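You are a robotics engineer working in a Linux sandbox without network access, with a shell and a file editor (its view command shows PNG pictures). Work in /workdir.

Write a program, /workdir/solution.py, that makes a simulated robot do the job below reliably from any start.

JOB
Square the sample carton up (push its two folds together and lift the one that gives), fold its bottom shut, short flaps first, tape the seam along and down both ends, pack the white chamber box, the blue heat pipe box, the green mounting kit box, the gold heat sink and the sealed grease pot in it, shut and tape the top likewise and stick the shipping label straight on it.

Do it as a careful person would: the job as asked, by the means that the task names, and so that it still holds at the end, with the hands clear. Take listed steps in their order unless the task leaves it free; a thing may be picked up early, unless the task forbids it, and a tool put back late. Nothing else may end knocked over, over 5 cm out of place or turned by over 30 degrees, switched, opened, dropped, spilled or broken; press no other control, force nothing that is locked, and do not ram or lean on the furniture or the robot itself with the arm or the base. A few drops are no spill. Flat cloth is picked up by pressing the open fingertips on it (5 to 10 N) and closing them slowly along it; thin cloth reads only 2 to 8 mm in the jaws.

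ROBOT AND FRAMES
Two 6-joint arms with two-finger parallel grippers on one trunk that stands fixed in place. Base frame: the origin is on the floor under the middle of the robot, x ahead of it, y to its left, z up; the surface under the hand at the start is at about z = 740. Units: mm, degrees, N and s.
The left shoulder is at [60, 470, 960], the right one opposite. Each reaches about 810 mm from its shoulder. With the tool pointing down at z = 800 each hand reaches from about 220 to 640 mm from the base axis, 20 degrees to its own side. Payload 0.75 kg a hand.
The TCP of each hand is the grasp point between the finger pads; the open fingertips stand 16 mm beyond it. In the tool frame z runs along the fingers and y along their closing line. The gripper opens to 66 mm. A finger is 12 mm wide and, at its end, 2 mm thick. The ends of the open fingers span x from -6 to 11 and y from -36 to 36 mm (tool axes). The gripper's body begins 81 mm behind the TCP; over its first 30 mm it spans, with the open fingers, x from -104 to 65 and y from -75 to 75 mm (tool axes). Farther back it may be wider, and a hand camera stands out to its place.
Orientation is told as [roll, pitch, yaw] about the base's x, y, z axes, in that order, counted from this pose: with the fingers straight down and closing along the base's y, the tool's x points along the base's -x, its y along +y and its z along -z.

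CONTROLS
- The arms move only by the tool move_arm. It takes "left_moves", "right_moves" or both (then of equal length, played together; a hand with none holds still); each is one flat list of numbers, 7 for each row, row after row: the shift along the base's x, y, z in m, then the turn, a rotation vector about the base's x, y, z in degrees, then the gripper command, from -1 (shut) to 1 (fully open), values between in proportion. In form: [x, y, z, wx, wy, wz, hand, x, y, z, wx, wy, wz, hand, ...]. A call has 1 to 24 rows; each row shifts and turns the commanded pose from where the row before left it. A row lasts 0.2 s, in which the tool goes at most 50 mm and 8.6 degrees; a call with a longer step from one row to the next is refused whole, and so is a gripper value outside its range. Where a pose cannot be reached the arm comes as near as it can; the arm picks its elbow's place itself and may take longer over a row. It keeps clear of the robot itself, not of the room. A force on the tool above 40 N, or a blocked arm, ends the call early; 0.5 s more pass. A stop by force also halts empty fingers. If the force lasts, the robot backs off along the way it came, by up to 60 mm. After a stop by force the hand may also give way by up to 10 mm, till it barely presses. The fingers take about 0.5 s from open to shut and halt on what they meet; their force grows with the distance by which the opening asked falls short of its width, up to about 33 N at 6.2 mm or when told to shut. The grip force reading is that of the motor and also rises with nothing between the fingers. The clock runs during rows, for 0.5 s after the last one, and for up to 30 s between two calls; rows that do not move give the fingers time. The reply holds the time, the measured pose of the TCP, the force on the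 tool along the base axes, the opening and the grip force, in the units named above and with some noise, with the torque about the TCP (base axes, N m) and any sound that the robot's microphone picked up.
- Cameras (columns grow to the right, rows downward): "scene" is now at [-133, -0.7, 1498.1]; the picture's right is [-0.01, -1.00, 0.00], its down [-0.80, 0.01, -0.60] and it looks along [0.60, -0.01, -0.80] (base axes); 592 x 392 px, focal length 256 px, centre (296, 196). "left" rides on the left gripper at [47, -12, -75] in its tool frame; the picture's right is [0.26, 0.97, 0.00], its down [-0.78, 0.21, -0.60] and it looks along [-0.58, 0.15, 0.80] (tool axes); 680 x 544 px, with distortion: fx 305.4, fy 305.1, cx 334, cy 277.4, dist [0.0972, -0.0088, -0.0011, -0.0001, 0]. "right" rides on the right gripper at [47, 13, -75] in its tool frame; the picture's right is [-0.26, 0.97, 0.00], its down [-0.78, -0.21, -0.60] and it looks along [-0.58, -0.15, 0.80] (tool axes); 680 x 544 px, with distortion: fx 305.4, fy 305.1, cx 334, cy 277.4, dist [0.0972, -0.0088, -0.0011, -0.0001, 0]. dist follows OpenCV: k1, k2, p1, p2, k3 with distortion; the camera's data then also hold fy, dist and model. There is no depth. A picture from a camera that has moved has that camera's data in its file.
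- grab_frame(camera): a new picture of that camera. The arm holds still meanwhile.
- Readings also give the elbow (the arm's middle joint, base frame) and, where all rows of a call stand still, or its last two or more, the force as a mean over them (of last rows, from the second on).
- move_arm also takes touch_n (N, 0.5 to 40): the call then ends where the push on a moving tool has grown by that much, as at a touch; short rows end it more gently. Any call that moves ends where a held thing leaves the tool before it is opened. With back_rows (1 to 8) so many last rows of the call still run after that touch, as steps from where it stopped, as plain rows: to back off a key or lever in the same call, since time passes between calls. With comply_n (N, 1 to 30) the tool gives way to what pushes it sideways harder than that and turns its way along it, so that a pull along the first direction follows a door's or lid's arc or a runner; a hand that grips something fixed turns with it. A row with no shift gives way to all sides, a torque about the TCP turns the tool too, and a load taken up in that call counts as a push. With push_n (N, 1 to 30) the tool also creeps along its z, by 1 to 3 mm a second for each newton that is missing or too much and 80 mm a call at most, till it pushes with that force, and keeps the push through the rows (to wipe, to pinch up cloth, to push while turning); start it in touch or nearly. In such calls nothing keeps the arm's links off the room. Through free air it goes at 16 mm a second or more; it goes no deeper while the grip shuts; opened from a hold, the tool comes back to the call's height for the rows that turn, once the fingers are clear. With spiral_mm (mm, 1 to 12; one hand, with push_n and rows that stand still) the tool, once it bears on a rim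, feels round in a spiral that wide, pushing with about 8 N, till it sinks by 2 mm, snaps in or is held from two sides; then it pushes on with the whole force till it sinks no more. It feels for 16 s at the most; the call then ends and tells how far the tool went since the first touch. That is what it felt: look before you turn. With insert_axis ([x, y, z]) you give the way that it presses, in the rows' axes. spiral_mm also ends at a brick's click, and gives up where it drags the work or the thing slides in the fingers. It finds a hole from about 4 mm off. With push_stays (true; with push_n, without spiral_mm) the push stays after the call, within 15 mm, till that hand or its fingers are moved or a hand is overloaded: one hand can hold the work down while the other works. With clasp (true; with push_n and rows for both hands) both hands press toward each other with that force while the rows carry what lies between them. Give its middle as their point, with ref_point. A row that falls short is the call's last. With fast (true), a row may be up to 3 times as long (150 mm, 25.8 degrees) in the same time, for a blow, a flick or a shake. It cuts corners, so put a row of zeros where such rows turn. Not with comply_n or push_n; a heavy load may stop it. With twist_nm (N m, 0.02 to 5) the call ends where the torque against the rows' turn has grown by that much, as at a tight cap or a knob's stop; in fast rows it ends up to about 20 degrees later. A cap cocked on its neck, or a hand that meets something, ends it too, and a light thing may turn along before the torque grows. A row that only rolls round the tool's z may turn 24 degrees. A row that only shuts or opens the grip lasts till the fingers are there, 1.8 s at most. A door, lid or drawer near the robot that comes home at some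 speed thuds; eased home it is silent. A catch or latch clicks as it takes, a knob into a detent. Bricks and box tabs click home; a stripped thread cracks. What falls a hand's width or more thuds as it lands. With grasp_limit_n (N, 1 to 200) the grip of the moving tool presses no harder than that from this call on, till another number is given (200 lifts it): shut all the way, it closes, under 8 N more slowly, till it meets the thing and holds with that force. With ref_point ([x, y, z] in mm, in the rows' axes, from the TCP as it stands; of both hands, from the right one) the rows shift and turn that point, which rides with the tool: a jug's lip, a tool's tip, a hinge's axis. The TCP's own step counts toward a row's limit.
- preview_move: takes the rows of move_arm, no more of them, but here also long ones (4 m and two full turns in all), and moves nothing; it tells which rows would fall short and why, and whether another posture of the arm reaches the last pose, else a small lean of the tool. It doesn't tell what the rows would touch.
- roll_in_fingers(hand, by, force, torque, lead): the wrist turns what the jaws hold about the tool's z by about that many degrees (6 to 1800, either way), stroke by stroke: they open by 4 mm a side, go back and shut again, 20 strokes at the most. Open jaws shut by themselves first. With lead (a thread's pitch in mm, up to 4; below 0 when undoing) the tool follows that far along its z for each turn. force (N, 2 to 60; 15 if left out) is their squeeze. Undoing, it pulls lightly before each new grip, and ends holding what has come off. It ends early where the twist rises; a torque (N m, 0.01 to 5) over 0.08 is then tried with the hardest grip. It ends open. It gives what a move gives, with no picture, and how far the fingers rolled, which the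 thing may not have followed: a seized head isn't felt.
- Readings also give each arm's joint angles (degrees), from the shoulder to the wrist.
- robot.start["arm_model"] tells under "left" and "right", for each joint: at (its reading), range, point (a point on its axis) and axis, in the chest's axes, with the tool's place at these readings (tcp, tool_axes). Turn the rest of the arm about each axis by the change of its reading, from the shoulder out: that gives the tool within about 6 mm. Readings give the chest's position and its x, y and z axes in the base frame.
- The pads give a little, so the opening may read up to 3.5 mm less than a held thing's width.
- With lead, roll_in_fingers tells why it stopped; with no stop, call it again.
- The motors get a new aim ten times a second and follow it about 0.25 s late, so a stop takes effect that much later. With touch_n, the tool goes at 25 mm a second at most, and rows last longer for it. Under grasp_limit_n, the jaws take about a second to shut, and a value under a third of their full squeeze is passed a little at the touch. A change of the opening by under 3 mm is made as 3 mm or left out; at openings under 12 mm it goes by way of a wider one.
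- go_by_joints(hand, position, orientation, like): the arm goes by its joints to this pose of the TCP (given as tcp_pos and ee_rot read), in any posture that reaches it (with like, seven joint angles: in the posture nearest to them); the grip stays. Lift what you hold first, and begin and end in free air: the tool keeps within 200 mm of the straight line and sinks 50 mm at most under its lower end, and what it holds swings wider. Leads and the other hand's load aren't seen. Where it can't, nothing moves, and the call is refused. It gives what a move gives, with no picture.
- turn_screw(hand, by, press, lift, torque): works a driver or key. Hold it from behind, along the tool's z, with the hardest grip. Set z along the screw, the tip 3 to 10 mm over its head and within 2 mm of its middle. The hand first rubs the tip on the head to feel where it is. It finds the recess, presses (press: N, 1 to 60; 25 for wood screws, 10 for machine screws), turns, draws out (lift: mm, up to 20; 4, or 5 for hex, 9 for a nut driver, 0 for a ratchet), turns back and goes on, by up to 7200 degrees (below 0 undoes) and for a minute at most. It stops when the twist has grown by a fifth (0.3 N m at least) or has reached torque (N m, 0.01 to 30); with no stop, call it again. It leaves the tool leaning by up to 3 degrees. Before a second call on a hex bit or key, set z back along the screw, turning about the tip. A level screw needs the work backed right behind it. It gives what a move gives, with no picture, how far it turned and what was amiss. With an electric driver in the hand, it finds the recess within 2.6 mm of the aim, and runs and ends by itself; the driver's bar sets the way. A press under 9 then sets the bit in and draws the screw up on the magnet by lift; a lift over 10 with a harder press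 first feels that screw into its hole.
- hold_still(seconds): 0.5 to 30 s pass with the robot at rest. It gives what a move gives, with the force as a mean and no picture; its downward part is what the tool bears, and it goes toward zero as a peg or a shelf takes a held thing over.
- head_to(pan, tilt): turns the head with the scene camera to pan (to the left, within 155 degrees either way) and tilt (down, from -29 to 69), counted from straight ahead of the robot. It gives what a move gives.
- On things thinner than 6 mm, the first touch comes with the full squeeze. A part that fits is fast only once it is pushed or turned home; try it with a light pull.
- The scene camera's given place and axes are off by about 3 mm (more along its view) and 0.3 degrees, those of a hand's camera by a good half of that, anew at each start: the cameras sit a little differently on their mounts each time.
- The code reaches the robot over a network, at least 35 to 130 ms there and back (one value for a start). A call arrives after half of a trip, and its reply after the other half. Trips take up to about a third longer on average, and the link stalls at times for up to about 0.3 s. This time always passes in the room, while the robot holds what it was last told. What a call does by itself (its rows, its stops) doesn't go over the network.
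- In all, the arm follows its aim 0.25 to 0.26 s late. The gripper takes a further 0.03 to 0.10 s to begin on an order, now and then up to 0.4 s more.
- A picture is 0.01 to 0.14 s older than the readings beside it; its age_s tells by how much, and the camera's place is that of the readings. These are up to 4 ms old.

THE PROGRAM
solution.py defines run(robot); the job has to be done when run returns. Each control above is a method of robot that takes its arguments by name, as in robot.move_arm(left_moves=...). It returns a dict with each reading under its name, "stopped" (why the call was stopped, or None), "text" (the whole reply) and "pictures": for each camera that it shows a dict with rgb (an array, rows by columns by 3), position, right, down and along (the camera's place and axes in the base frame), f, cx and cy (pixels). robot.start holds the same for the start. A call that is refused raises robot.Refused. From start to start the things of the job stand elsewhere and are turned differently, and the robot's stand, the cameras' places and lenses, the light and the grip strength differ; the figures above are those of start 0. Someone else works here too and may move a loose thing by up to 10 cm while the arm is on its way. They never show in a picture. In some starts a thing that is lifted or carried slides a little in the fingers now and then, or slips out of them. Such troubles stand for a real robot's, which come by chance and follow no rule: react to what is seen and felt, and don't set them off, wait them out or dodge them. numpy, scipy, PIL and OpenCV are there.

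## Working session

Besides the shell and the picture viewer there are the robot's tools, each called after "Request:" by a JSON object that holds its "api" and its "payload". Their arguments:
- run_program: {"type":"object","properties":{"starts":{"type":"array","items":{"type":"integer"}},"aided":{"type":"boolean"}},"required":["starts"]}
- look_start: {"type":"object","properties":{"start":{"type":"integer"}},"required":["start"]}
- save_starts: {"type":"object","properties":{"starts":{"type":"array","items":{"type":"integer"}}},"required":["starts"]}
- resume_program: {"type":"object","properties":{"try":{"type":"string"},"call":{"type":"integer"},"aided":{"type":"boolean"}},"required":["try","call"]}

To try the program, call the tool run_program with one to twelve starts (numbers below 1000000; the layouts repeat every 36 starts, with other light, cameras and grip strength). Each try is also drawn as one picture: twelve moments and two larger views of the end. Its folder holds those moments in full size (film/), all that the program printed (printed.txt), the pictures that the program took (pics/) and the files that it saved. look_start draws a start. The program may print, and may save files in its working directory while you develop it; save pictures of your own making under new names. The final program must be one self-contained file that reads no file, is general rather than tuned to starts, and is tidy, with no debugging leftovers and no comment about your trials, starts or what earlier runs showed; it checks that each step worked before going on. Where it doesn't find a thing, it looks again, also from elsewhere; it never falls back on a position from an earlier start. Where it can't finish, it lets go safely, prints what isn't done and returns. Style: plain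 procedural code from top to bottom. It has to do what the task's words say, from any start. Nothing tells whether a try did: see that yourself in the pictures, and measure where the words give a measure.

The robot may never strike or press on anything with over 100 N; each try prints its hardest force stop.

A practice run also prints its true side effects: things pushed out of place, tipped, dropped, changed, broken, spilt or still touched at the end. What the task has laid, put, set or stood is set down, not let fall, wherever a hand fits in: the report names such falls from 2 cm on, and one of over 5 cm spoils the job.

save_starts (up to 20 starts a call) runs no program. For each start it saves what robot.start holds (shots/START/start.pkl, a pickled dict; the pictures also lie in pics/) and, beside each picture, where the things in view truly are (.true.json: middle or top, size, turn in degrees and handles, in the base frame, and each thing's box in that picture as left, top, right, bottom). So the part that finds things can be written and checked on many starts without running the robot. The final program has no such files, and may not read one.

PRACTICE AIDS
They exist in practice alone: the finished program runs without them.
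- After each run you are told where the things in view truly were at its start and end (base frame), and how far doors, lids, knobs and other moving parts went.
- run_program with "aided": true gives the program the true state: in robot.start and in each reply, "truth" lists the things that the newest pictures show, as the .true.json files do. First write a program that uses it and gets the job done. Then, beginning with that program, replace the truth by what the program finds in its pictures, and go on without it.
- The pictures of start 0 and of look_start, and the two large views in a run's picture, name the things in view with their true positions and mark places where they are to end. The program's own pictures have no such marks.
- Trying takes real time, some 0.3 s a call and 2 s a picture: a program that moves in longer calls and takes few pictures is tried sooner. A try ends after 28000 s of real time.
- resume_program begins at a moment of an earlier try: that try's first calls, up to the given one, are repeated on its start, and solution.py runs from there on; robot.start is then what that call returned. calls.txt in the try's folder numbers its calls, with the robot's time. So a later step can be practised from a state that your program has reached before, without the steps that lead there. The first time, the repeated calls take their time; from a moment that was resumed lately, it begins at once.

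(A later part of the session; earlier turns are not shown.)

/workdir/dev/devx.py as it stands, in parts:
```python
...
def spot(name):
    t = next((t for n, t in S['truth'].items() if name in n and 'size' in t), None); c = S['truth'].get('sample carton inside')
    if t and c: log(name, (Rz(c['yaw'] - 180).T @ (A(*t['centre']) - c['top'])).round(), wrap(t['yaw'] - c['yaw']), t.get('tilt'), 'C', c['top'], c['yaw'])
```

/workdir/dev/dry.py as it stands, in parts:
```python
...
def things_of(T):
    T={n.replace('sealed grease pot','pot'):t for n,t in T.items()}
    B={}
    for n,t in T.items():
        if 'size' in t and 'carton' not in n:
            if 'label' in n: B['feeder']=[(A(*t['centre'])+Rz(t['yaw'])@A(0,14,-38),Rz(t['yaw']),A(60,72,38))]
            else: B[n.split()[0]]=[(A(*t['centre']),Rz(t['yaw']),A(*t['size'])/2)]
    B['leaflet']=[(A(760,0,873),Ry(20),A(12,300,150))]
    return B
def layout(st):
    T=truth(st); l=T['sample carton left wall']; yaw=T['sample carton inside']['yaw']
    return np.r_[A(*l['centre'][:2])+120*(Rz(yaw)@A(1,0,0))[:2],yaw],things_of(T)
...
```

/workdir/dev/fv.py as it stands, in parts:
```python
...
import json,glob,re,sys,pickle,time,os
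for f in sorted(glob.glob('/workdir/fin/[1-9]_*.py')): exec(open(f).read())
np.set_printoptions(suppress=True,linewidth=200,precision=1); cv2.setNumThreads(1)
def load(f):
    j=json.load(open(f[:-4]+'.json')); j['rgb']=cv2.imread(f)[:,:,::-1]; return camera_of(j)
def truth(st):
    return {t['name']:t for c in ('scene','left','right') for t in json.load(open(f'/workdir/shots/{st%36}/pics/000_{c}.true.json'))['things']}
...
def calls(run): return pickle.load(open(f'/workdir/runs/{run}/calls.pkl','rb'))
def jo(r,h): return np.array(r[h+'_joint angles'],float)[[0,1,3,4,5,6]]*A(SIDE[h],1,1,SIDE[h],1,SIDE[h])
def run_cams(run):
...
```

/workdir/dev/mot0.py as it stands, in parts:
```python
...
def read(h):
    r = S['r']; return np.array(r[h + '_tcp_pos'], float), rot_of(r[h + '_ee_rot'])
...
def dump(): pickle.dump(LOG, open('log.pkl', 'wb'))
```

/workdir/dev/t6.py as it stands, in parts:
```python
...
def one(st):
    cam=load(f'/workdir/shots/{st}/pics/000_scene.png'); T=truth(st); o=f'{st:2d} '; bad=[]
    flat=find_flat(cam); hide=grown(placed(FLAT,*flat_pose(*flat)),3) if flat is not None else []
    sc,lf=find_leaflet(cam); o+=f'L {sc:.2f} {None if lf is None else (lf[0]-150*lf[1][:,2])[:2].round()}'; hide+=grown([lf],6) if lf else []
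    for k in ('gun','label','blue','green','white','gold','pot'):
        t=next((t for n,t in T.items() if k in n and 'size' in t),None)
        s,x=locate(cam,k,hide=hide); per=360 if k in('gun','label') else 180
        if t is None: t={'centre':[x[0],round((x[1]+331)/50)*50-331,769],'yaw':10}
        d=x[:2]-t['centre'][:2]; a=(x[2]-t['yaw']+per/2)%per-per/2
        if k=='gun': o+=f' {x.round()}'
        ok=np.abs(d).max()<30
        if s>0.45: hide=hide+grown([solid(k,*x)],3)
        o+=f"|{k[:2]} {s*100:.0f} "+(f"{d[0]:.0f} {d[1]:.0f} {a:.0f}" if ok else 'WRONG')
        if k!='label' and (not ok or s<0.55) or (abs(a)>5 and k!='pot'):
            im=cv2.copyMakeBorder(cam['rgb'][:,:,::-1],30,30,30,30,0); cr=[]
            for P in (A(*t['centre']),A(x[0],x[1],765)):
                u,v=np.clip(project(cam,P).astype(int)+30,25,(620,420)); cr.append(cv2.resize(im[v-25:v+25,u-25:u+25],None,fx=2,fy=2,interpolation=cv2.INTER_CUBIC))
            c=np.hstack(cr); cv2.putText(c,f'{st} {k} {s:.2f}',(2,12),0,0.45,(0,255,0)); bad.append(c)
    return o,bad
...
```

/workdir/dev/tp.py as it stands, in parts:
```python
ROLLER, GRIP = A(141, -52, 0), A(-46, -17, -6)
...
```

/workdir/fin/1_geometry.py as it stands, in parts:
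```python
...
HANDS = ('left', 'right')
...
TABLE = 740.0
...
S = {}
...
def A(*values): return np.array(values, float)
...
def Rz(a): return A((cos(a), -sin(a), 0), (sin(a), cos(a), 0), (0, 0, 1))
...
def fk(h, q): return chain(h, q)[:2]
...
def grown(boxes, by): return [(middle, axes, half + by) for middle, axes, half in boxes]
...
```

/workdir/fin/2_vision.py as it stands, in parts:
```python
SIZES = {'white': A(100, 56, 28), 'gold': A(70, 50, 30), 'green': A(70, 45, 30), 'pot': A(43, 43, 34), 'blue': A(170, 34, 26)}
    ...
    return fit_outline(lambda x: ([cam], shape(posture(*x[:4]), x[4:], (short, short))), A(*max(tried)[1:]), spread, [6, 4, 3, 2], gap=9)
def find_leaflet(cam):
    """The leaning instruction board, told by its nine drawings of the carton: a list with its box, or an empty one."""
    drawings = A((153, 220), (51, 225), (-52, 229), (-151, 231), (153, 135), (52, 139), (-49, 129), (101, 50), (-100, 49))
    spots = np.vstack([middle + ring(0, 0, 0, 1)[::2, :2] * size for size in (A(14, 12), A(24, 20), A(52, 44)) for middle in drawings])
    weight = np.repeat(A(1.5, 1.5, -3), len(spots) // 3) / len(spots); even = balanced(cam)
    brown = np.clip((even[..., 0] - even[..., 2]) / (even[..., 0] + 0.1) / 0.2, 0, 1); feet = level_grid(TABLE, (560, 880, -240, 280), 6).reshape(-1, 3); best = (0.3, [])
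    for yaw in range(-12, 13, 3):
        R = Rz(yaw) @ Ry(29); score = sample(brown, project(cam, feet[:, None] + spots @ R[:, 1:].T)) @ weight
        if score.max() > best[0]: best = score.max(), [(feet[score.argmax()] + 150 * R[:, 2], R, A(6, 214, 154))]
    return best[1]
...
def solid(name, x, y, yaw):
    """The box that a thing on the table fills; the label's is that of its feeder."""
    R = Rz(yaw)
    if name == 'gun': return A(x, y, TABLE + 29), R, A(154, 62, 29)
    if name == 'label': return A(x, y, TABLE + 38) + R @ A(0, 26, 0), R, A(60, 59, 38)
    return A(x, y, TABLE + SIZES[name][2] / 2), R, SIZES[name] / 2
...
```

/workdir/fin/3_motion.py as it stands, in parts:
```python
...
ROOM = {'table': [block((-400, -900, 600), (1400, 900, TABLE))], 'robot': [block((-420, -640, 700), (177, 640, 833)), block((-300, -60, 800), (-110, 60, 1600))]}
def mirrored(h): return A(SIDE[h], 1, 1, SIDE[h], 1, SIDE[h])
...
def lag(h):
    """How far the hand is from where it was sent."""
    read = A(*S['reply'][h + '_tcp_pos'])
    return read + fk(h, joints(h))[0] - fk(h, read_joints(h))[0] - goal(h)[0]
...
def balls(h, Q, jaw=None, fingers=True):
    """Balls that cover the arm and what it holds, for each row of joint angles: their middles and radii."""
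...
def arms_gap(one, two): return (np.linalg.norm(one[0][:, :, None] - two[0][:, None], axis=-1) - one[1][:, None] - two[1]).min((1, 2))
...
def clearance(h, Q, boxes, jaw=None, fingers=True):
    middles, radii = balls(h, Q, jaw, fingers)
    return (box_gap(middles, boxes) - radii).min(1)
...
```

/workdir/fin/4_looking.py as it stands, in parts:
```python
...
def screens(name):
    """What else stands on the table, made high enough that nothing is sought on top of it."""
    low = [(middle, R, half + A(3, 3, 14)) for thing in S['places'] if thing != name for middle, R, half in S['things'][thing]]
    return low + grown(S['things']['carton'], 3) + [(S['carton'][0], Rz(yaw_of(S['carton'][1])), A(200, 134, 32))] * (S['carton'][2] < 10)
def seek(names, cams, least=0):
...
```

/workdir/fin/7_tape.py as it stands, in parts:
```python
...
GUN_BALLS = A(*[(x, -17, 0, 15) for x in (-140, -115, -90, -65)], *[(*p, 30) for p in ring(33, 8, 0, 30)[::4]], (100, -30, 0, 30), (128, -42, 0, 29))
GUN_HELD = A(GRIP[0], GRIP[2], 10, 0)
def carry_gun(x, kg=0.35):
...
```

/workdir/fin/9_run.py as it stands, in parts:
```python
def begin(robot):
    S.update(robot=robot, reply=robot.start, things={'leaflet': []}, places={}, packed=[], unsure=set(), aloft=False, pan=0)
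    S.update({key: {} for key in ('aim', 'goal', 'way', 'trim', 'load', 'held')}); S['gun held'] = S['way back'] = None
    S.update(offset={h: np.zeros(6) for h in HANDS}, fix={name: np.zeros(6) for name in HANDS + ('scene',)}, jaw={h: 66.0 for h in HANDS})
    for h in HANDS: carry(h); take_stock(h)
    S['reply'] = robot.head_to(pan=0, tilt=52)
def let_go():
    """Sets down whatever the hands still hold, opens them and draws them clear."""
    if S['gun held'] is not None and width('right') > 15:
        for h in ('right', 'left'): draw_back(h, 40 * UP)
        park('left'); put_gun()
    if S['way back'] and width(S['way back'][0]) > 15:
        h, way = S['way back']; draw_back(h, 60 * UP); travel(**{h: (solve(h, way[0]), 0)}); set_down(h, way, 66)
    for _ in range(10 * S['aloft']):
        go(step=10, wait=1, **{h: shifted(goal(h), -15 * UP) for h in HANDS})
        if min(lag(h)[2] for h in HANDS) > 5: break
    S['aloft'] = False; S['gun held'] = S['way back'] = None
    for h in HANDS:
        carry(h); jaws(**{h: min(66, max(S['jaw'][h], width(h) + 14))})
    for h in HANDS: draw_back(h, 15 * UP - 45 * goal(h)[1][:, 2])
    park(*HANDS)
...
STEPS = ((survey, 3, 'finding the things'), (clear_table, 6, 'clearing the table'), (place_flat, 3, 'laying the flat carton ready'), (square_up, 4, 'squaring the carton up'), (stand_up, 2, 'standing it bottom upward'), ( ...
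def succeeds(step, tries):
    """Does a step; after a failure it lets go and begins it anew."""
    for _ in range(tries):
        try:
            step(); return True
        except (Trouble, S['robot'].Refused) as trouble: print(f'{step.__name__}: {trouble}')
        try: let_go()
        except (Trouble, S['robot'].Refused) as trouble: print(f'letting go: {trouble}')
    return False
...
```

```bash
cd /workdir; cat dev/tv.py; cat dev/pk.py dev/lb.py; cat dev/e12.py dev/e13.py; cat runs/024_start108/log.txt | cut -c1-220 | head -40
```

```text
def turn_over(carton, place):
    """Clasps the long walls, turns the carton end over end and stands it on its taped bottom."""
    p, R = carton[:2]; yaw = np.degrees(np.arctan2(R[1, 0], R[0, 0])); end = A(place[0], place[1], TABLE + CARD / 2 + HALF[0]); high = TABLE + 200
    def hand(h, share, z, off):
        n = A(0, -SIDE[h], 0); w = Ry(210) @ UP; lean = cs(np.interp(share, (0, 1), (-12, 20)))
        T = frame(-n * lean[0] - w * lean[1], x=-w); C = Rz(yaw + wrap(place[2] - yaw) * share) @ Ry(-180 * share); mid = p + (end - p) * share
        return A(mid[0], mid[1], z) + C @ (n * (WIDE / 2 + CARD / 2 + off) - 18 * UP - T @ A(np.interp(share, (0.2, 0.55), (-3, 8)), 0, 16)), C @ T, 66
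    squeeze = -10
    ways = {h: [shifted(hand(h, 0, p[2], 40), 90 * UP), hand(h, 0, p[2], 22)] + [hand(h, 0, z, squeeze) for z in (p[2], p[2] + 25, p[2] + 50)] + [hand(h, t, high, squeeze) for t in np.linspace(0.02, 0.9, 21)] + [hand(h, t, end[2] + z, squeeze) for t, z in ((0.94, 125), (0.97, 95), (1, 65), (1, 40), (1, 20), (1, 10), (1, 4), (1, -2), (1, -2))] + [hand(h, 1, end[2], 6), hand(h, 1, end[2] + 5, 25), hand(h, 1, end[2] + 130, 45)] for h in HANDS}
    tag('turn reach'); reach(**ways); go(wait=1, **{h: w[1] for h, w in ways.items()}); settle(*HANDS)
    tag('turn grip'); go(step=7, wait=1, **{h: w[2] for h, w in ways.items()}); st('clasped')
    tag('turn'); track(**{h: w[3:6] for h, w in ways.items()}); st('lifted'); track(**{h: w[6:-3] for h, w in ways.items()}); st('led')
    tag('turn off'); track(**{h: dense(w[-3:]) for h, w in ways.items()}); st('free')
GOODS = {'white': (A(100, 56, 28), (-38, -25, 0, 90)), 'gold': (A(70, 50, 30), (38, -38, 0, 90)), 'green': (A(70, 45, 30), (38, 39, 0, 90)), 'pot': (A(43, 43, 34), (-38, 53, 0, 90)), 'blue': (A(170, 34, 26), (0, -12, 30, 0))}
FLOOR = TABLE + 2 * CARD
def upright(x, y, yaw): return A(x, y, TABLE + CARD / 2 + HALF[0]), Rz(yaw), 90
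def shape(carton, short, long): return placed(carton_boards(90, [[90] * 4, [long, short, long, short]]), *carton[:2])
def fold_out(carton):
    def hand(h, t, radius, off=0):
        return at_tip(flap_tip(carton, 1 - int(SIDE[h]), t, radius, 0, -CARD - off), leaning(-SIDE[h] * carton[1][:, 1], 30), 0, np.interp(t, (-60, -25), (8, -3)) * 0 + 8)
    bent = [(t, np.interp(t, (-85, 0), (52, 62)), np.interp(t, (-35, 0), (0, 14))) for t in np.linspace(0, -86, 10)]
    ways = {h: [shifted(hand(h, 0, 64, 30), 55 * UP), hand(h, 0, 64, 30)] + [hand(h, *b) for b in bent] for h in HANDS}
    tag('out reach'); reach(**ways); settle(*HANDS)
    tag('out'); track(25, **{h: dense(w) for h, w in ways.items()}); rest(4); st('out')
    track(**{h: [hand(h, t, 55) for t in (-70, -55, -40)] + [shifted(hand(h, -30, 60), z * UP) for z in (15, 50)] for h in HANDS}); st('released')
def lying(name, x, y, yaw, z=TABLE):
    size = GOODS[name][0]
    return A(x, y, z + size[2] / 2), Rz(yaw), size / 2
def hold_on(box, lean, jaw, depth=17):
    """The hand that grips a box across its width, leaning along its length."""
    p, R, half = box; T = R @ Ry(lean) @ DOWN
    return at_tip(p + (half[2] - depth + 0.1 * abs(lean)) * UP + R[:, 0] * -6 * cs(lean)[1], T, jaw)
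def room_of(h, poses, boxes):
    """Joint angles for the poses and how freely the hand follows them, or None."""
    Q = [ik(h, p, R, margin=4, sides=[1]) for p, R, jaw in poses]
    if any(q is None for q in Q): return None
    Q = np.array(Q); ease = min(Q[:, 2].min() - 24, Q[:, 4].min() - 12)
    if ease < 0 or np.abs(np.diff(Q, axis=0)).max() > 50: return None
    return min(ease, 15) + 2 * min(clearance(h, Q, boxes, 66, False).min(), 12)
def turned_round(box, by): return box[0], box[1] @ Rz(by), box[2]
def pick_way(box, lean): g = hold_on(box, lean, 66); return [shifted(backed(g, 25), 45 * UP), shifted(backed(g, 8), 18 * UP), g]
def table_way(box, lean): g = hold_on(box, lean, 0); return [shifted(g, 60 * UP), shifted(g, 15 * UP), g]
def slot_way(carton, box, lean):
    g = hold_on(box, lean, 0); e = carton[1][:, 0]; inward = -e * 0.5 * (e @ (box[0] - carton[0])); high = FLOOR + 2 * HALF[0] + FLAP + 15 - (box[0][2] - box[2][2])
    return [shifted(g, inward + high * UP), shifted(g, inward + 52 * UP), shifted(g, 40 * UP), shifted(g, 15 * UP), g]
def best_move(name, box, targets, way_to, boxes, skews=(0,)):
    """The hand, grip and target that bring the box there most freely."""
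    best = (-60, None); turns = [(t, 0) for t in range(0, 360, 20)] if name == 'pot' else [(t + s, abs(s)) for t in (0, 180) for s in skews]
    for h in HANDS:
        for lean in range(-55, 56, 5):
            picks = [(room_of(h, pick_way(turned_round(box, t), lean), boxes), t, cost) for t, cost in turns]; picks = [(v - 3 * finger_risk(name, turned_round(box, t)) - cost, t) for v, t, cost in picks if v is not None]
            if not picks: continue
            ease, t = max(picks)
            for cost, target in targets:
                for end in (target, turned_round(target, 180)):
                    there = room_of(h, way_to(end, lean), boxes)
                    score = -99 if there is None else min(ease, there) + 0.2 * (ease + there) - 0.15 * abs(lean) - cost
                    if score > best[0]: best = (score, (h, turned_round(box, t), lean, end))
    return best
def finger_risk(name, box):
    others = [b for n in GOODS if n != name for b in S['things'].get(n, [])]
    return max(0, 12 - box_gap(box[0] + np.outer((-36, 36), box[1][:, 1]), others).min()) if others else 0
def box_balls(half):
    r = half[1]; return np.array([(x, 0, 0, r) for x in np.linspace(-1, 1, int(half[0] / r) + 2) * (half[0] - 0.6 * r)])
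def move_good(name, h, box, lean, way):
    pick = pick_way(box, lean); grip = pick[-1]
    tag(name + ' reach'); travel(**{h: (ik(h, *pick[0][:2], sides=[1]), 66)}); settle(h)
    tag(name + ' pick'); track(25, **{h: pick[1:2] * 2}); settle(h); track(12, **{h: pick[2:] * 2}); brief(name + ' at', h); jaws(**{h: 0}); S['things'].pop(name); brief(f'shut {width(h)}', h)
    carry(h, (grip[1].T @ (box[0] - grip[0]), grip[1].T @ box[1]), box_balls(box[2]), 0.1)
    track(25, **{h: [shifted(grip, z * UP, 0) for z in (30, 65)]})
    tag(name + ' carry'); travel(**{h: (ik(h, *way[0][:2], sides=[1]), 0)})
    tag(name + ' put'); track(30, **{h: dense(way[:-1]) + way[-2:-1]}); settle(h); track(10, **{h: [shifted(way[-1], -3 * UP)] * 2}); brief(f'put {width(h)}', h); spot(name)
    S['load'][h], S['held'][h] = (np.zeros(3), 0), np.zeros((0, 4)); jaw = min(66, 2 * box[2][1] + 12)
    jaws(**{h: jaw}); track(30, **{h: dense([shifted(g, 0, jaw) for g in way[::-1]])}); spot(name)
def pack(carton):
    for name, (size, (e, a, z, turn)) in GOODS.items():
        slot = carton[0] * A(1, 1, 0) + carton[1] @ A(e, a, FLOOR + z + size[2] / 2), carton[1] @ Rz(turn), size / 2
        for attempt in range(3):
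            box = S['things'][name][0]; boxes = obstacles('carton', *GOODS) + shape(carton, -12, -72)
            score, move = best_move(name, box, [(0, slot)], lambda end, lean: slot_way(carton, end, lean), boxes)
            if move and score > 0:
                h, box, lean, end = move; log(name, h, 'lean', lean, 'score', score); park(other(h)); move_good(name, h, box, lean, slot_way(carton, end, lean)); S['things'][name] = [end]; break
            spots = [lying(name, x, y, yaw) for x, y in ((420, -260), (450, -230), (420, 280), (340, 300), (460, 250), (300, 380)) for yaw in range(0, 180, 30)]
            spots = [(0, s) for s in spots if box_gap(s[0], obstacles('table', name)) > s[2][0] + 25]
            score, move = best_move(name, box, spots, table_way, obstacles(*GOODS), (0, -12, 12, -24, 24))
            if not move: raise Trouble(f'no hand reaches the {name}')
            h, box, lean, end = move; log(name, 'relay', h, 'lean', lean, 'score', score, end[0]); park(other(h)); move_good(name, h, box, lean, table_way(end, lean)); S['things'][name] = [end]
def close_top(carton):
    p, R = carton[:2]; a = R[:, 1]; hinge = p + HALF[1] * UP
    def short(h, t, off=0):
        lean = -SIDE[h] * a * 0.42 + SIDE[h] * R[:, 0] * np.interp(t, (0, 70), (0.3, 0.3 if h == 'right' else 0)) + UP
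        T = frame(-lean, x=-SIDE[h] * a)
        return at_tip(flap_tip(carton, 2 - int(SIDE[h]), t, np.interp(t, (0, 90), (60, 52 if h == 'right' else 62)), 0, off + np.interp(t, (0, 70), (3, 0))) - SIDE[h] * 38 * a, T, 0)
    def wedge(e, z, jaw=66): return at_tip(hinge + R @ A(e, 38, z), short('left', 90)[1], jaw)
    def long(h, t, off=0):
        return at_tip(flap_tip(carton, 1 - int(SIDE[h]), t, np.interp(t, (0, 90), (58, 50)), 0, off) + R[:, 0] * (65 if h == 'right' else -25), leaning(-SIDE[h] * a, np.interp(t, (0, 90), (48, 42)) - 8 * SIDE[h]), 0, np.interp(t, (35, 60), (-3, 8)))
    ways = {h: [shifted(short(h, 0, 22), 55 * UP), short(h, 0, 22)] + [short(h, t) for t in np.linspace(0, 110 if h == 'right' else 100, 12)] for h in HANDS}
    tag('tshort reach'); reach(**ways); settle(*HANDS)
    tag('tshort'); track(25, **{h: dense(w) for h, w in ways.items()}); st('folded')
    tag('wedge'); track(12, left=[wedge(-42, -9, 30), wedge(-24, -9), wedge(-10, -12), wedge(0, -15), wedge(0, -22), wedge(0, -22)]); st('wedged')
    tag('toff'); track(25, right=[short('right', 90), shifted(short('right', 90), R @ A(15, -15, 30)), shifted(short('right', 90), R @ A(20, -60, 85))]); st('alone')
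    for h in ('right', 'left'):
        way = [backed(long(h, -62, 10), 70), long(h, -62, 10)] + [long(h, t) for t in np.linspace(-52, 94, 14)]
        tag(h + ' tlong reach'); track(30, **{h: dense([goal(h) + (0,), shifted(way[0], 35 * UP), way[0]])}); settle(h)
        tag(h + ' tlong'); track(30, **{h: dense(way)}); st('long ' + h)
        if h == 'right': tag('unwedge'); track(20, left=[wedge(0, 10), wedge(0, 50, 0), shifted(wedge(0, 90, 0), 40 * a)]); st('unwedged')
    rest(4)
    track(**{h: [long(h, t) for t in (80, 65, 50, 40)] + [backed(long(h, 40), d) for d in (25, 50)] for h in HANDS}); st('released')
def label_hand(label, grip, pitch, shift, jaw):
    """The hand whose fingers, one above the other, pinch a corner of the label's near end."""
    p, R = label[:2]; turn, side = grip; B = R @ Rx(-pitch) @ Rz(turn)
    return at_tip(p + R @ (A(25 * np.sign(turn), -45, 0) + shift), frame(B[:, 1], x=side * B[:, 0]), jaw)
def label_ways(label, goal, grip, pitch):
    back = Rz(grip[0]) @ A(0, -1, 0)
    take = [label_hand(label, grip, pitch, v, 26) for v in (45 * back + 10 * UP, 30 * back, 0)] + [label_hand(label, grip, pitch, A(0, -u, v), 0) for u, v in ((8, 1), (25, 4), (50, 12), (70, 35), (80, 90))]
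    lay = [label_hand(goal, grip, t, A(0, u, v), 0) for t, u, v in ((8, 7, 90), (8, 7, 55), (8, 7, 38), (9, 4, 25), (10, 2, 14), (10, 1, 7))] + [label_hand(goal, grip, 10, u * back + v * UP, 12) for u, v in ((0, 9), (15, 8), (35, 8), (60, 15), (70, 70))]
    return take, lay
def label_plan(label, carton):
    p, R = carton[:2]; best = (-99, None); boxes = obstacles('feeder', 'carton')
    for turn in (-70, -60, -50, -40, -30, 30, 40, 50, 60, 70):
        goal = p + R @ A(0, -43, TOP), R @ Rz(-90 * np.sign(turn))
        for side in (1, -1):
            for pitch in (14, 20, 26, 32, 40):
                ways = label_ways(label, goal, (turn, side), pitch); plans = [plan('right', w) for w in ways]
                if any(Q is None for Q, room in plans): continue
                score = min(min(room, 12, clearance('right', Q, boxes, 26).min() - 5) for Q, room in plans) - 0.1 * pitch - 0.03 * abs(abs(turn) - 50) - 3 * sum(Q[0, 4] < 0 for Q, room in plans)
                if score > best[0]: best = score, (goal, ways, [Q[0] for Q, room in plans], (turn, side, pitch))
    return best
def stick_label(label, carton):
    score, (goal, (take, lay), starts, how) = label_plan(label, carton); log(score, how, starts[0].round(), starts[1].round()); a = carton[1][:, 1]
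    def thumb(x, y, z): return at_tip(goal[0] + goal[1] @ A(x, y, z) - 0.2 * min(z, 0) * a, leaning(a, 30), 0, 8)
    tag('label reach'); travel(right=(starts[0], 26)); settle('right')
    tag('label'); track(15, right=take[1:2] * 2); settle('right'); track(10, right=take[2:3] * 2); note('at label'); jaws(right=0, wait=4)
    track(12, right=take[3:]); note('taken', 'right')
    S['held']['right'] = A((0, 0, 45, 35), (0, 0, 85, 50))
    tag('stick reach'); travel(right=(starts[1], 0)); settle('right'); S['held']['right'] = np.zeros((0, 4)); note('over', 'scene'); checkpoint('over')
    tag('stick'); track(15, right=lay[1:2] * 2); settle('right')
    for g in lay[2:6]: track(8, right=[g] * 2); note('lay')
    tag('thumb reach'); reach(left=[thumb(0, 40, 50)]); settle('left'); note('thumb', 'left')
    tag('thumb'); track(12, left=[thumb(0, y, z) for y, z in ((42, 10), (42, -12), (20, -12), (-5, -12))]); note('pressed', 'scene')
    track(8, right=lay[6:7] * 2); note('opened'); track(8, right=lay[7:9]); note('out', 'left'); track(20, right=lay[9:]); note('away')
    track(15, left=[thumb(0, -30, -12), thumb(0, -52, -12), thumb(0, -52, 12)])
    for x in (-24, 24): track(20, left=[thumb(x, y, z) for y, z in ((50, 12), (50, -12), (0, -12), (-50, -12), (-50, 12))]); note('wiped')
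    track(left=[thumb(24, -50, 60)]); note('done', 'left')
WATCH = 2000
def measure_gun():
    g = S['truth'].get('red tape gun')
    if g is None: return log('gun unseen')
    p, R = pose('right'); v = R.T @ (A(*g['centre']) - g['handles'][0]); piv = np.degrees(np.arctan2(v[2], v[0])); side = np.degrees(np.arctan2(-v[1], np.hypot(v[0], v[2]))) - 10.3
    G = Rx(180) @ Ry(piv) @ Rz(side); c = R.T @ (A(*g['centre']) - p); log('gun', piv, side, c.round(), 'grip', (G.T @ -c).round(), width('right'))
    if S['tag'] in ('gun', 'tape reach'): carry('right', (c, G), GUN_BALLS, 0.35)
def peek(t): M = Rz(25) @ S['reply']['right_ft_torque']; st(f'{t} M {M[1]:.2f} w {width("right")}')
def inspect(carton):
    p, R = carton[:2]
    for h, eye, at in (('right', (270, -90, 120), (120, 0, 30)),):
        q = view_joints(h, p + R @ A(*eye), p + R @ A(*at), 0)
        if q is not None: travel(**{h: (q, 66)}); look(h); park(h)
def main(robot):
    restore(robot, '022_start108', 'taped'); gun = A(369, -481, 769), Rz(10); S['things'].pop('sealed', 0); carton = see()
    turn_over(carton, (340, 10, -25)); S['end'] = ' top'; park(*HANDS); carton = see(); S['things']['carton'] = shape(carton, 0, 0); checkpoint('turned')
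    fold_out(carton); S['things']['carton'] = shape(carton, 0, -50); park(*HANDS); carton = see(); S['things']['carton'] = shape(carton, 0, -50); checkpoint('out')
    pack(carton); park(*HANDS); carton = see(); S['things']['carton'] = shape(carton, 0, -50); checkpoint('packed')
    close_top(carton); S['things']['carton'] = shape(carton, 90, 55); park(*HANDS); carton = see(); S['things']['carton'] = shape(carton, 90, 55); checkpoint('closed')
    S['things']['red'] = [(*gun, A(154, 62, 29))]; take_gun(gun); look('right'); carton = see(); S['things']['carton'] = shape(carton, 90, 55); S['things'].pop('red', 0); measure_gun(); checkpoint('gun')
    tape(carton); park('left'); put_gun(gun); park('right'); carton = see(); checkpoint('sealed')
WATCH = 2000
def measure_gun():
    g = S['truth'].get('red tape gun')
    if g is None: return log('gun unseen')
    p, R = pose('right'); v = R.T @ (A(*g['centre']) - g['handles'][0]); piv = np.degrees(np.arctan2(v[2], v[0])); side = np.degrees(np.arctan2(-v[1], np.hypot(v[0], v[2]))) - 10.3
    G = Rx(180) @ Ry(piv) @ Rz(side); c = R.T @ (A(*g['centre']) - p); log('gun', piv, side, c.round(), 'grip', (G.T @ -c).round(), width('right'))
    if S['tag'] in ('gun', 'tape reach'): carry('right', (c, G), GUN_BALLS, 0.35)
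def peek(t): M = Rz(25) @ S['reply']['right_ft_torque']; st(f'{t} M {M[1]:.2f} w {width("right")}')
def inspect(carton):
    p, R = carton[:2]
    for h, eye, at in (('right', (270, -90, 120), (120, 0, 30)),):
        q = view_joints(h, p + R @ A(*eye), p + R @ A(*at), 0)
        if q is not None: travel(**{h: (q, 66)}); look(h); park(h)
def note(t, *cams):
    for c in cams: look(c)
    l = S['truth'].get('shipping label', {}); brief(f"{t} {[l.get(k) for k in ('centre', 'yaw', 'tilt', 'foot_top_z')]} w {width('right')} tcp {pose('right')[0].round()}", *HANDS)
def inspect(carton):
    p, R = carton[:2]
    for h, eye, at in (('right', (250, -110, 150), (120, 0, 20)),):
        q = view_joints(h, p + R @ A(*eye), p + R @ A(*at), 0)
        if q is not None: travel(**{h: (q, 66)}); look(h); park(h)
def main(robot):
    restore(robot, '024_start108', 'sealed'); carton = upright(350.5, 14, -23); look('scene'); true_things(); S['things']['carton'] = shape(carton, 90, 90)
    S['things']['red'] = [(A(380, -490, 769), Rz(9), A(154, 62, 29))]; S['things']['feeder'] = [(A(631, -418, 777), Rz(-77), A(60, 59, 38))]
    log('goal', carton[0] + carton[1] @ A(0, -43, TOP)); stick_label((A(605, -424, 815), Rz(-77)), carton); park(*HANDS); note('end', 'scene')
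[198] TEXT heard: rip
[198] start M -0.94 w 22.6 ang 89.6 C [317 -66 792] 157 90 [90 90 90 90.3] l [-1 -5 17] [-6 5 26] r [11 -11 0] [15 3 -12]
[199] TEXT heard: snap rip
[199] leg M -0.79 w 22.6 ang 89.6 C [317 -66 792] 157 90 [90 90 90 90.3] l [-1 -5 17] [-5 6 24] r [8 -7 0] [4 -1 -13]
[200] TEXT heard: rip rip rip
[200] edge M 0.19 w 21.7 ang 89.6 C [317 -66 792] 157 90 [90 90 90.3 90.3] l [-1 -5 17] [-6 4 24] r [4 -3 10] [10 6 -6]
[203] changed M 0.18 w 21.7 ang 89.6 C [317 -66 792] 157 90 [90 90 90.2 90.3] l [0 -2 19] [-3 8 23] r [2 -2 11] [7 4 -6]
[204] TEXT heard: rip rip rip
[205] TEXT heard: rip rip
[205] along M -0.66 w 21.7 ang 89.6 C [317 -66 792] 157 90 [90 90 90.2 90.3] l [0 -2 19] [-5 8 24] r [4 -2 13] [2 -8 6]
[206] TEXT heard: rip
[206] corner M 0.87 w 22.6 ang 89.6 C [317 -67 792] 157 90 [90 90 90.2 90.3] l [1 -2 19] [-4 7 22] r [-7 -2 2] [-6 12 -12]
[207] TEXT heard: rip
[207] down M 0.77 w 22.6 ang 89.6 C [317 -67 792] 157 90 [90 90 90.2 90.3] l [1 -2 19] [-5 7 23] r [-6 -3 2] [-5 3 1]
[208] TEXT heard: snap
[208] cut M 0.54 w 22.6 ang 89.7 C [317 -67 792] 157 90 [90 90 90.2 90.3] l [1 -2 19] [-5 7 24] r [-3 -2 7] [-2 10 -9]
[209] off M 0.24 w 22.2 ang 89.7 C [317 -67 792] 157 90 [90 90 90.2 90.3] l [1 -2 19] [-5 8 23] r [3 -3 0] [0 1 -12]
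[222] see ang 89.7 C [317 -67 792] 157 90 [90 90 90.2 90.3] l [-4 2 -2] [3 -1 0] r [-1 1 -1] [2 0 -5]
[225] CHECKPOINT sealed 024_start108 225
[230] STOP stopped in row 4 (right hand): the force on the tool passed its limit at 40 N (the readings are from after the stop); the commanded pose is now the measured one
[230] TROUBLE a move was stopped: stopped in row 4 (right hand): the force on the tool passed its limit at 40 N (the readings are from after the stop); the commanded pose is now the measured one
```

```bash
cd /workdir; grep -n "steer(\|flip\|open_up(\|stand_up(\|squeeze\|dwell" dev/e*.py | cut -c1-260; sed -i 's/^GUN_HELD = A(GRIP\[0\], GRIP\[2\], 10, 0)/GUN_HELD = A(GRIP[0], GRIP[2], -10, 0)/' fin/7_tape.py; grep -n "GUN_HELD =" fin/7_tape.py; cat runs/026_start108/calls.txt | head -8 | cut -c1-200; cat dev/strip.py; cat dev/mont.py
```

```text
dev/e10.py:11:    c = (345, -50, -25); steer([carton, (carton[0] + 10 * UP, *carton[1:]), standing(*c, 10), standing(*c, -1)], {'left': (2, 25, 42), 'right': (0, 25, 42)}, 'yaw'); carton = see(); checkpoint('yawed')
dev/e8.py:5:    stand_up(carton, (350, 0, -90)); carton = see(); checkpoint('stood')
dev/e8.py:8:    S['flip'] = 1; steer([carton, (carton[0] + 10 * UP, *carton[1:]), standing(350, -50, -30, 10), standing(350, -50, -30, -1)], {'left': (2, 25, 42), 'right': (0, 25, 42)}, 'yaw'); carton = see(); checkpoint('yawed')
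dev/e8.py:11:    restore(robot, '013_start108', 'open'); S['squeeze'] = 15; pipeline(132)
dev/e9.py:8:    for a, b, dwell in ((131, 112, 1), (131, 112, 2), (131, 112, 4), (131, 112, 8), (131, 112, 20), (131, 143, 0.5), (131, 143, 3), (131, 155, 3)):
dev/e9.py:10:        S['reply'] = S['robot'].hold_still(seconds=dwell); st(f'held {dwell}')
3:GUN_HELD = A(GRIP[0], GRIP[2], -10, 0)
1 0.8 s go_by_joints
2 1.6 s go_by_joints
3 3.5 s move_arm
4 4.7 s head_to
5 4.8 s grab_frame
6 7.8 s move_arm
7 9.1 s move_arm
8 10.5 s move_arm
"""strip.py run [x0 y0 x1 y1] : all pictures of a run on one sheet (scene cropped)"""
import cv2,numpy as np,sys,glob
run=glob.glob(f'/workdir/runs/{sys.argv[1]}*')[0]; sel=sys.argv[2].split(',') if len(sys.argv)>2 and sys.argv[2]!='all' else None
x0,y0,x1,y1=map(int,sys.argv[3].split(',')) if len(sys.argv)>3 else (180,100,420,300)
fs=sorted(glob.glob(run+'/pics/*.png')); fs=[fs[int(i)] for i in sel] if sel else fs
ims=[]
for f in fs:
    im=cv2.imread(f); im=im[y0:y1,x0:x1] if 'scene' in f else im
    im=cv2.resize(im,(480,400),interpolation=cv2.INTER_CUBIC if 'scene' in f else cv2.INTER_AREA); cv2.putText(im,f.split('/')[-1][:-4],(4,16),0,0.5,(0,255,255),1); ims.append(im)
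c=min(4,len(ims)) if len(ims)!=6 else 3
while len(ims)%c: ims.append(ims[0]*0)
cv2.imwrite('/workdir/v/a.png',np.vstack([np.hstack(ims[i:i+c]) for i in range(0,len(ims),c)]))
import sys,cv2,numpy as np,glob,os
# usage: mont.py out cols scale files...
out,cols,sc=sys.argv[1],int(sys.argv[2]),float(sys.argv[3])
ims=[]
for f in sys.argv[4:]:
    rot=f.endswith('@'); f=f.rstrip('@')
    im=cv2.imread(f)
    if rot: im=im[::-1,::-1].copy()
    im=cv2.resize(im,None,fx=sc,fy=sc,interpolation=cv2.INTER_CUBIC if sc>1 else cv2.INTER_AREA)
    cv2.putText(im,os.path.basename(f)[:-4],(3,14),0,0.5,(0,255,0),1); ims.append(im)
h=max(i.shape[0] for i in ims); w=max(i.shape[1] for i in ims)
ims=[cv2.copyMakeBorder(i,0,h-i.shape[0],0,w-i.shape[1],0) for i in ims]
while len(ims)%cols: ims.append(np.zeros_like(ims[0]))
cv2.imwrite(out,np.vstack([np.hstack(ims[i:i+cols]) for i in range(0,len(ims),cols)]))
```

```bash
cd /workdir; cat > dev/sim.py <<'EOF'
"""kinematic dry run of the final code: sim.py first last [steps]"""
exec(open('/workdir/dev/fv.py').read())
import traceback,signal
NAMES={'white':'white chamber box','blue':'blue heat pipe box','green':'green mounting kit box','gold':'gold heat sink','pot':'sealed grease pot','label':'shipping label','gun':'red tape gun'}
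W={}
class Refused(Exception): pass
class Fake:
    Refused=Refused
    def __init__(s,st):
        s.start=pickle.load(open(f'/workdir/shots/{st}/start.pkl','rb')); s.t=0; s.n=0; s.pics=0
    def reply(s):
        r={'stopped':None,'text':'','time_s':s.t}; s.n+=1
        for h in HANDS:
            q=S['goal'][h]; r[h+'_joint angles']=np.insert(q*mirrored(h),2,0); p,R=fk(h,q); r[h+'_tcp_pos']=p; w=S['jaw'][h]; r[h+'_force']=[0,0,0]
            if w<10:
                if W['hold'].get(h) is None:
                    for n,pl in W['true'].items():
                        if n=='gun' and np.linalg.norm(solid(n,*pl)[0]+Rz(pl[2])@GRIP-p)<15: W['hold'][h]=21.8
                        if n in SIZES and np.linalg.norm(solid(n,*pl)[0]-p)<30 and n not in S['packed']: W['hold'][h]=SIZES[n][1]
                w=W['hold'].get(h) or w
            else: W['hold'][h]=None
            r[h+'_width']=w
        return r
    def move_arm(s,**kw):
        for k,v in kw.items():
            if not k.endswith('moves'): continue
            v=np.array(v).reshape(-1,7); assert len(v)<=24 and np.linalg.norm(v[:,:3],axis=1).max()<=0.05 and np.linalg.norm(v[:,3:6],axis=1).max()<=8.6; n=len(v)
        s.t+=0.2*n+0.6; return s.reply()
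    def go_by_joints(s,**kw): s.t+=1.5; r=s.reply(); return r
    def hold_still(s,seconds): s.t+=seconds; return s.reply()
    def head_to(s,**kw): s.t+=0.5; return s.reply()
_jump=jump
def jump(h,q): _jump(h,q); S['reply']=S['robot'].reply()
_send=send
def send(paths,pace):
    n=max(len(p) for p in paths.values()); Q={h:np.array([S['goal'][h]]+[paths[h][min(i,len(paths[h])-1)][0] if h in paths else S['goal'][h] for i in range(n)]) for h in HANDS}
    r=_send(paths,pace); who=[f.name for f in traceback.extract_stack() if f.name not in ('send','play','track','go','travel','reach','park','succeeds','run','<module>','main','timed','view','jaws')][-1]
    for h in paths:
        for name,b in {**ROOM,**S['things']}.items():
            if not b: continue
            touching=name in ('carton','table') or (name in SIZES and who in ('move_good','set_down')) or (name=='gun' and 'gun' in who) or (name=='label' and 'label' in who)
            c=clearance(h,Q[h],b,None,not touching).min()
            if c<(-4 if name=='carton' else 2): key=f'{who}:{h[0]}-{name}'; W['bad'][key]=min(W['bad'].get(key,99),round(c))
        if np.abs(Q[h][:,4]).min()<4 and Q[h][0,4]*Q[h][-1,4]>0: W['bad'][f'{who}:{h[0]}-q5']=round(np.abs(Q[h][:,4]).min())
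        if Q[h][:,2].min()<22: W['bad'][f'{who}:{h[0]}-q3']=round(Q[h][:,2].min())
    g=arms_gap(*(balls(h,Q[h]) for h in HANDS)).min()
    if g<5: W['bad'][f'{who}:arms']=min(round(g),W['bad'].get(f'{who}:arms',99))
    return r
def look(name): S['robot'].pics+=1; return {'name':name}
def find_leaflet(cam): return W['leaflet']
def find_flat(cam): return W['flat']
def find_table(cam): return W['edges']
def fit_outline(scene,guess,*a,**k): return A(*guess),0.9
def find_carton(cam,posture,near,angles,long,short): return A(*near,S['carton'][2],long,long),0.9
def locate(cams,name,hide,near=None,by=45,floor=TABLE): return (W['true'][name] if name in W['true'] else A(0,0,0)),2.0
def find_held_gun(cam,guess): return A(-51,-5,-5,0),0.2
def tape_shows(*a): return 1
_note=note
def note(name,place): _note(name,place); W['true'][name]=A(*place)
_move_good=move_good
def move_good(name,h,turn,lean,target,carton=None):
    W['moves'].append(f"{name[:2]}{h[0].upper()}{lean}"+('' if carton else str(target[0][:2].round().astype(int).tolist()).replace(' ',''))); return _move_good(name,h,turn,lean,target,carton)
real={k:v for k,v in globals().items()}
def setup(st):
    T=truth(st); l=T['sample carton left wall']; yaw=T['sample carton inside']['yaw']
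    cam=load(f'/workdir/shots/{st}/pics/000_scene.png')
    vis={}; exec(open('/workdir/fin/1_geometry.py').read()+open('/workdir/fin/2_vision.py').read(),vis)
    W.update(flat=np.r_[A(*l['centre'][:2])+120*(Rz(yaw)@A(1,0,0))[:2],yaw],true={n:A(*T[f]['centre'][:2],T[f]['yaw']) for n,f in NAMES.items() if f in T},hold={},bad={},moves=[],leaflet=vis['find_leaflet'](cam))
    W['true'].setdefault('gun',A(*GUNS[st],10)); g=W['true']['gun']; W['edges']=max(226,g[0]-195),g[1]+965
GUNS=json.load(open('/workdir/dev/guns.json')) if os.path.exists('/workdir/dev/guns.json') else {}
GUNS={int(k):v for k,v in GUNS.items()}
def main(st,last=99):
    setup(st); S.clear(); rb=Fake(st); S['goal']={}; S['reply']=rb.start; t0=time.time()
    S.update(offset={h:np.zeros(6) for h in HANDS}); begin(rb); out=''
    for step,_,_ in STEPS[:last]:
        t=rb.t
        try: step()
        except Trouble as e: out+=f' FAIL {step.__name__}: {e} @{traceback.extract_tb(e.__traceback__)[-2].name}'; break
        finally: W.setdefault('times',{})[step.__name__]=round(rb.t-t)
    print(st,f"t{rb.t:.0f} n{rb.n} p{rb.pics} cpu{time.time()-t0:.0f}",' '.join(W['moves']),W['bad'] or '',out,flush=True)
if __name__=='__main__':
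    for st in map(int,sys.argv[1].split(',')) if ',' in sys.argv[1] else range(*map(int,sys.argv[1].split(':'))):
        signal.alarm(400); main(st,int(sys.argv[2]) if len(sys.argv)>2 else 99)
    print(W['times'])
EOF
python3 - <<'EOF'
import json,glob
G={}
for st in range(36):
    T={t['name']:t for c in ('scene','left','right') for t in json.load(open(f'/workdir/shots/{st}/pics/000_{c}.true.json'))['things']}
    miss=[n for n in ['white chamber box','blue heat pipe box','green mounting kit box','gold heat sink','sealed grease pot','shipping label','red tape gun'] if n not in T]
    G[st]=T['red tape gun']['centre'][:2] if 'red tape gun' in T else [369,-481]
    if miss: print(st,miss)
json.dump(G,open('/workdir/dev/guns.json','w'))
EOF
timeout 500 python3 dev/sim.py 0:1
```

```text
0 ['red tape gun']
3 ['red tape gun']
4 ['red tape gun']
5 ['red tape gun']
6 ['red tape gun']
7 ['red tape gun']
9 ['red tape gun']
10 ['red tape gun']
11 ['red tape gun']
12 ['red tape gun']
14 ['red tape gun']
15 ['red tape gun']
16 ['red tape gun']
19 ['red tape gun']
20 ['red tape gun']
21 ['red tape gun']
22 ['red tape gun']
24 ['red tape gun']
25 ['red tape gun']
26 ['red tape gun']
27 ['red tape gun']
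28 ['red tape gun']
29 ['red tape gun']
30 ['red tape gun']
31 ['red tape gun']
32 ['red tape gun']
33 ['red tape gun']
34 ['red tape gun']
35 ['red tape gun']Traceback (most recent call last):
  File "/workdir/dev/sim.py", line 83, in <module>
    signal.alarm(400); main(st,int(sys.argv[2]) if len(sys.argv)>2 else 99)
                       ~~~~^^^^^^^^^^^^^^^^^^^^^^^^^^^^^^^^^^^^^^^^^^^^^^^^
  File "/workdir/dev/sim.py", line 77, in main
    try: step()
         ~~~~^^
  File "<string>", line 101, in survey
  File "<string>", line 72, in seek
  File "<string>", line 64, in screens
TypeError: can't multiply sequence by non-int of type 'numpy.bool'
```

```bash
cd /workdir; sed -i "s/\* (S\['carton'\]\[2\] < 10)/* int(S['carton'][2] < 10)/" fin/4_looking.py; sed -i "s/exec(open(f).read())/exec(compile(open(f).read(),f,'exec'))/" dev/fv.py
cat > /tmp/g.py <<'EOF'
exec(open('/workdir/dev/fv.py').read())
G={}
for st in range(36):
    cams=[load(f'/workdir/shots/{st}/pics/000_{c}.png') for c in ('scene',)]
    for c in cams: c['blind']=grown(ROOM['robot'][:1],6)
    t=time.time(); pl,sc=locate(cams,'gun',[],(420,-430),150); T=truth(st).get('red tape gun')
    print(st,pl,round(sc,2),T and T['centre'],round(time.time()-t,1),find_table(cams[0]))
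    G[st]=[float(min((369,419,469),key=lambda v:abs(v-pl[0]))),float(min(range(-531,-330,50),key=lambda v:abs(v-pl[1])))]
json.dump(G,open('/workdir/dev/guns.json','w')); print(G)
EOF
timeout 500 python3 /tmp/g.py
```

```text
0 [ 374. -475.   10.] 0.66 None 0.5 (np.float64(226.0), np.float64(486.0))
1 [ 379. -424.   11.] 0.73 [369.0, -431.0, 769.0] 0.4 (np.float64(234.0), np.float64(542.0))
2 [ 370. -517.   11.] 0.61 [369.0, -531.0, 769.0] 0.4 (np.float64(222.0), np.float64(438.0))
3 [ 478. -377.   10.] 0.5 None 0.4 (np.float64(274.0), np.float64(586.0))
4 [ 420. -425.   11.] 0.7 None 0.4 (np.float64(222.0), np.float64(534.0))
5 [ 426. -432.   11.] 0.45 None 0.4 (np.float64(226.0), np.float64(526.0))
6 [ 424. -338.   10.] 0.52 None 0.4 (np.float64(226.0), np.float64(622.0))
7 [ 376. -424.   10.] 0.58 None 0.4 (np.float64(226.0), np.float64(542.0))
8 [ 374. -371.   11.] 0.52 [369.0, -381.0, 769.0] 0.4 (np.float64(226.0), np.float64(594.0))
9 [ 423. -530.   13.] 0.68 None 0.4 (np.float64(226.0), np.float64(434.0))
10 [ 375. -484.   10.] 0.54 None 0.5 (np.float64(226.0), np.float64(482.0))
11 [ 428. -533.   11.] 0.55 None 0.5 (np.float64(230.0), np.float64(438.0))
12 [ 427. -533.   10.] 0.58 None 0.5 (np.float64(230.0), np.float64(434.0))
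13 [ 376. -332.   10.] 0.55 [369.0, -331.0, 769.0] 0.5 (np.float64(230.0), np.float64(634.0))
14 [ 370. -471.   11.] 0.59 None 0.7 (np.float64(222.0), np.float64(490.0))
15 [ 372. -486.   12.] 0.69 None 0.4 (np.float64(226.0), np.float64(474.0))
16 [ 380. -477.   10.] 0.71 None 0.4 (np.float64(230.0), np.float64(494.0))
17 [ 374. -376.   10.] 0.55 [369.0, -381.0, 769.0] 0.5 (np.float64(226.0), np.float64(594.0))
18 [ 371. -427.   13.] 0.72 [369.0, -431.0, 769.0] 0.4 (np.float64(222.0), np.float64(538.0))
19 [ 430. -488.   11.] 0.55 None 0.5 (np.float64(230.0), np.float64(482.0))
20 [ 372. -478.   12.] 0.7 None 0.4 (np.float64(226.0), np.float64(486.0))
21 [ 417. -428.   12.] 0.57 None 0.4 (np.float64(218.0), np.float64(538.0))
22 [ 374. -376.   10.] 0.53 None 0.4 (np.float64(226.0), np.float64(590.0))
23 [ 372. -477.   11.] 0.7 [369.0, -481.0, 769.0] 0.4 (np.float64(226.0), np.float64(482.0))
24 [ 374. -330.   13.] 0.53 None 0.5 (np.float64(226.0), np.float64(634.0))
25 [ 374. -478.   11.] 0.69 None 0.4 (np.float64(222.0), np.float64(482.0))
26 [ 375. -322.   11.] 0.58 None 0.4 (np.float64(226.0), np.float64(638.0))
27 [ 378. -470.   11.] 0.64 None 0.5 (np.float64(230.0), np.float64(490.0))
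28 [ 418. -516.   12.] 0.82 None 0.5 (np.float64(226.0), np.float64(438.0))
29 [ 419. -426.   12.] 0.64 None 0.4 (np.float64(222.0), np.float64(542.0))
30 [ 477. -436.   11.] 0.5 None 0.4 (np.float64(270.0), np.float64(530.0))
31 [ 430. -430.   10.] 0.53 None 0.4 (np.float64(230.0), np.float64(542.0))
32 [ 369. -476.   12.] 0.62 None 0.4 (np.float64(226.0), np.float64(482.0))
33 [ 372. -376.   10.] 0.52 None 0.4 (np.float64(226.0), np.float64(586.0))
34 [ 428. -526.   11.] 0.56 None 0.5 (np.float64(230.0), np.float64(434.0))
35 [ 415. -528.   12.] 0.77 None 0.4 (np.float64(222.0), np.float64(434.0))
{0: [369.0, -481.0], 1: [369.0, -431.0], 2: [369.0, -531.0], 3: [469.0, -381.0], 4: [419.0, -431.0], 5: [419.0, -431.0], 6: [419.0, -331.0], 7: [369.0, -431.0], 8: [369.0, -381.0], 9: [419.0, -531.0], 10: [369.0, -481.0], 11: [419.0, -531.0], 12: [419.0, -531.0], 13: [369.0, -331.0], 14: [369.0, -481.0], 15: [369.0, -481.0], 16: [369.0, -481.0], 17: [369.0, -381.0], 18: [369.0, -431.0], 19: [419.0, -481.0], 20: [369.0, -481.0], 21: [419.0, -431.0], 22: [369.0, -381.0], 23: [369.0, -481.0], 24: [369.0, -331.0], 25: [369.0, -481.0], 26: [369.0, -331.0], 27: [369.0, -481.0], 28: [419.0, -531.0], 29: [419.0, -431.0], 30: [469.0, -431.0], 31: [419.0, -431.0], 32: [369.0, -481.0], 33: [369.0, -381.0], 34: [419.0, -531.0], 35: [419.0, -531.0]}
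```

```bash
cd /workdir; export OMP_NUM_THREADS=1 OPENBLAS_NUM_THREADS=1; (timeout 550 python3 dev/sim.py 0:3 > /tmp/s1.txt 2>&1 &  timeout 550 python3 dev/sim.py 3:6 > /tmp/s2.txt 2>&1; wait); cat /tmp/s1.txt /tmp/s2.txt
```

```text
0 t740 n295 p58 cpu10 whL0[460,395] blL0[385,270] grR-50[290,125] grL5[285,445] whL-5 goL-15 grL5 poL-25 blL-10 {'square_up:r-gun': 2, 'fold_short:l-carton': -26, 'fold_short:r-carton': -26, 'fold_long:r-carton': -6, 'release_long:r-carton': -8, 'set_down:l-carton': -6, 'shut_top:l-carton': -19, 'shut_top:r-carton': -11, 'release_long:l-carton': -20, 'lay_tape:r-robot': -15} 
1 t754 n303 p59 cpu12 whL5[335,470] blL0[360,370] poL0[435,470] goL0[510,395] grL-50[435,270] whL5 goL-15 grL-5 poL-5 blL0 {'square_up:r-gun': 2, 'fold_short:l-carton': -26, 'fold_short:r-carton': -26, 'fold_long:r-carton': -6, 'release_long:r-carton': -8, 'set_down:l-carton': -21, 'shut_top:l-carton': -19, 'shut_top:r-carton': -11, 'release_long:l-carton': -20, 'lay_tape:r-robot': -15} 
2 t772 n310 p59 cpu11 goL0[360,370] blL0[385,270] whL0[485,370] grL0[535,270] poL50[285,395] whL-5 goL-15 grL-5 poL-5 blL-10 {'set_down:l-white': -21, 'fold_short:l-carton': -26, 'fold_short:r-carton': -26, 'fold_long:r-carton': -6, 'release_long:r-carton': -8, 'set_down:l-carton': -21, 'shut_top:l-carton': -19, 'shut_top:r-carton': -11, 'release_long:l-carton': -20, 'lay_tape:r-robot': -15} 
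{'survey': 70, 'clear_table': 94, 'place_flat': 14, 'square_up': 29, 'stand_up': 19, 'fold_short': 19, 'steer': 17, 'fold_long': 18, 'tape_bottom': 97, 'turn_over': 27, 'fold_out': 18, 'pack': 125, 'shut_top': 42, 'tape_top': 98, 'stick_label': 86}
3 t598 n238 p53 cpu5 whL0[360,495] whL5 goL-25 grL0 poL-5 blL-10 {'fold_short:l-carton': -26, 'fold_short:r-carton': -26, 'fold_long:r-carton': -6, 'release_long:r-carton': -8, 'set_down:l-carton': -27, 'shut_top:l-carton': -19, 'shut_top:r-carton': -11, 'release_long:l-carton': -20}  FAIL stick_label: the label cannot be reached @label_plan
4 t729 n285 p57 cpu8 goL0[335,470] whL0[335,370] grL40[435,495] whL-5 goL10 grL-5 poL-5 blL0 {'fold_short:l-carton': -26, 'fold_short:r-carton': -26, 'fold_long:r-carton': -6, 'release_long:r-carton': -8, 'set_down:l-carton': -21, 'shut_top:l-carton': -19, 'shut_top:r-carton': -11, 'release_long:l-carton': -20, 'lay_tape:r-robot': -15} 
5 t732 n287 p57 cpu9 goL0[335,470] blL0[360,370] grL35[435,470] whL-5 goL10 grL-5 poL-10 blL0 {'fold_short:l-carton': -26, 'fold_short:r-carton': -26, 'fold_long:r-carton': -6, 'release_long:r-carton': -8, 'set_down:l-carton': -14, 'shut_top:l-carton': -19, 'shut_top:r-carton': -11, 'release_long:l-carton': -20, 'lay_tape:r-robot': -15, 'stick_label:r-carton': -6} 
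{'survey': 71, 'clear_table': 65, 'place_flat': 14, 'square_up': 29, 'stand_up': 19, 'fold_short': 19, 'steer': 17, 'fold_long': 18, 'tape_bottom': 95, 'turn_over': 27, 'fold_out': 18, 'pack': 119, 'shut_top': 42, 'tape_top': 96, 'stick_label': 83}
```

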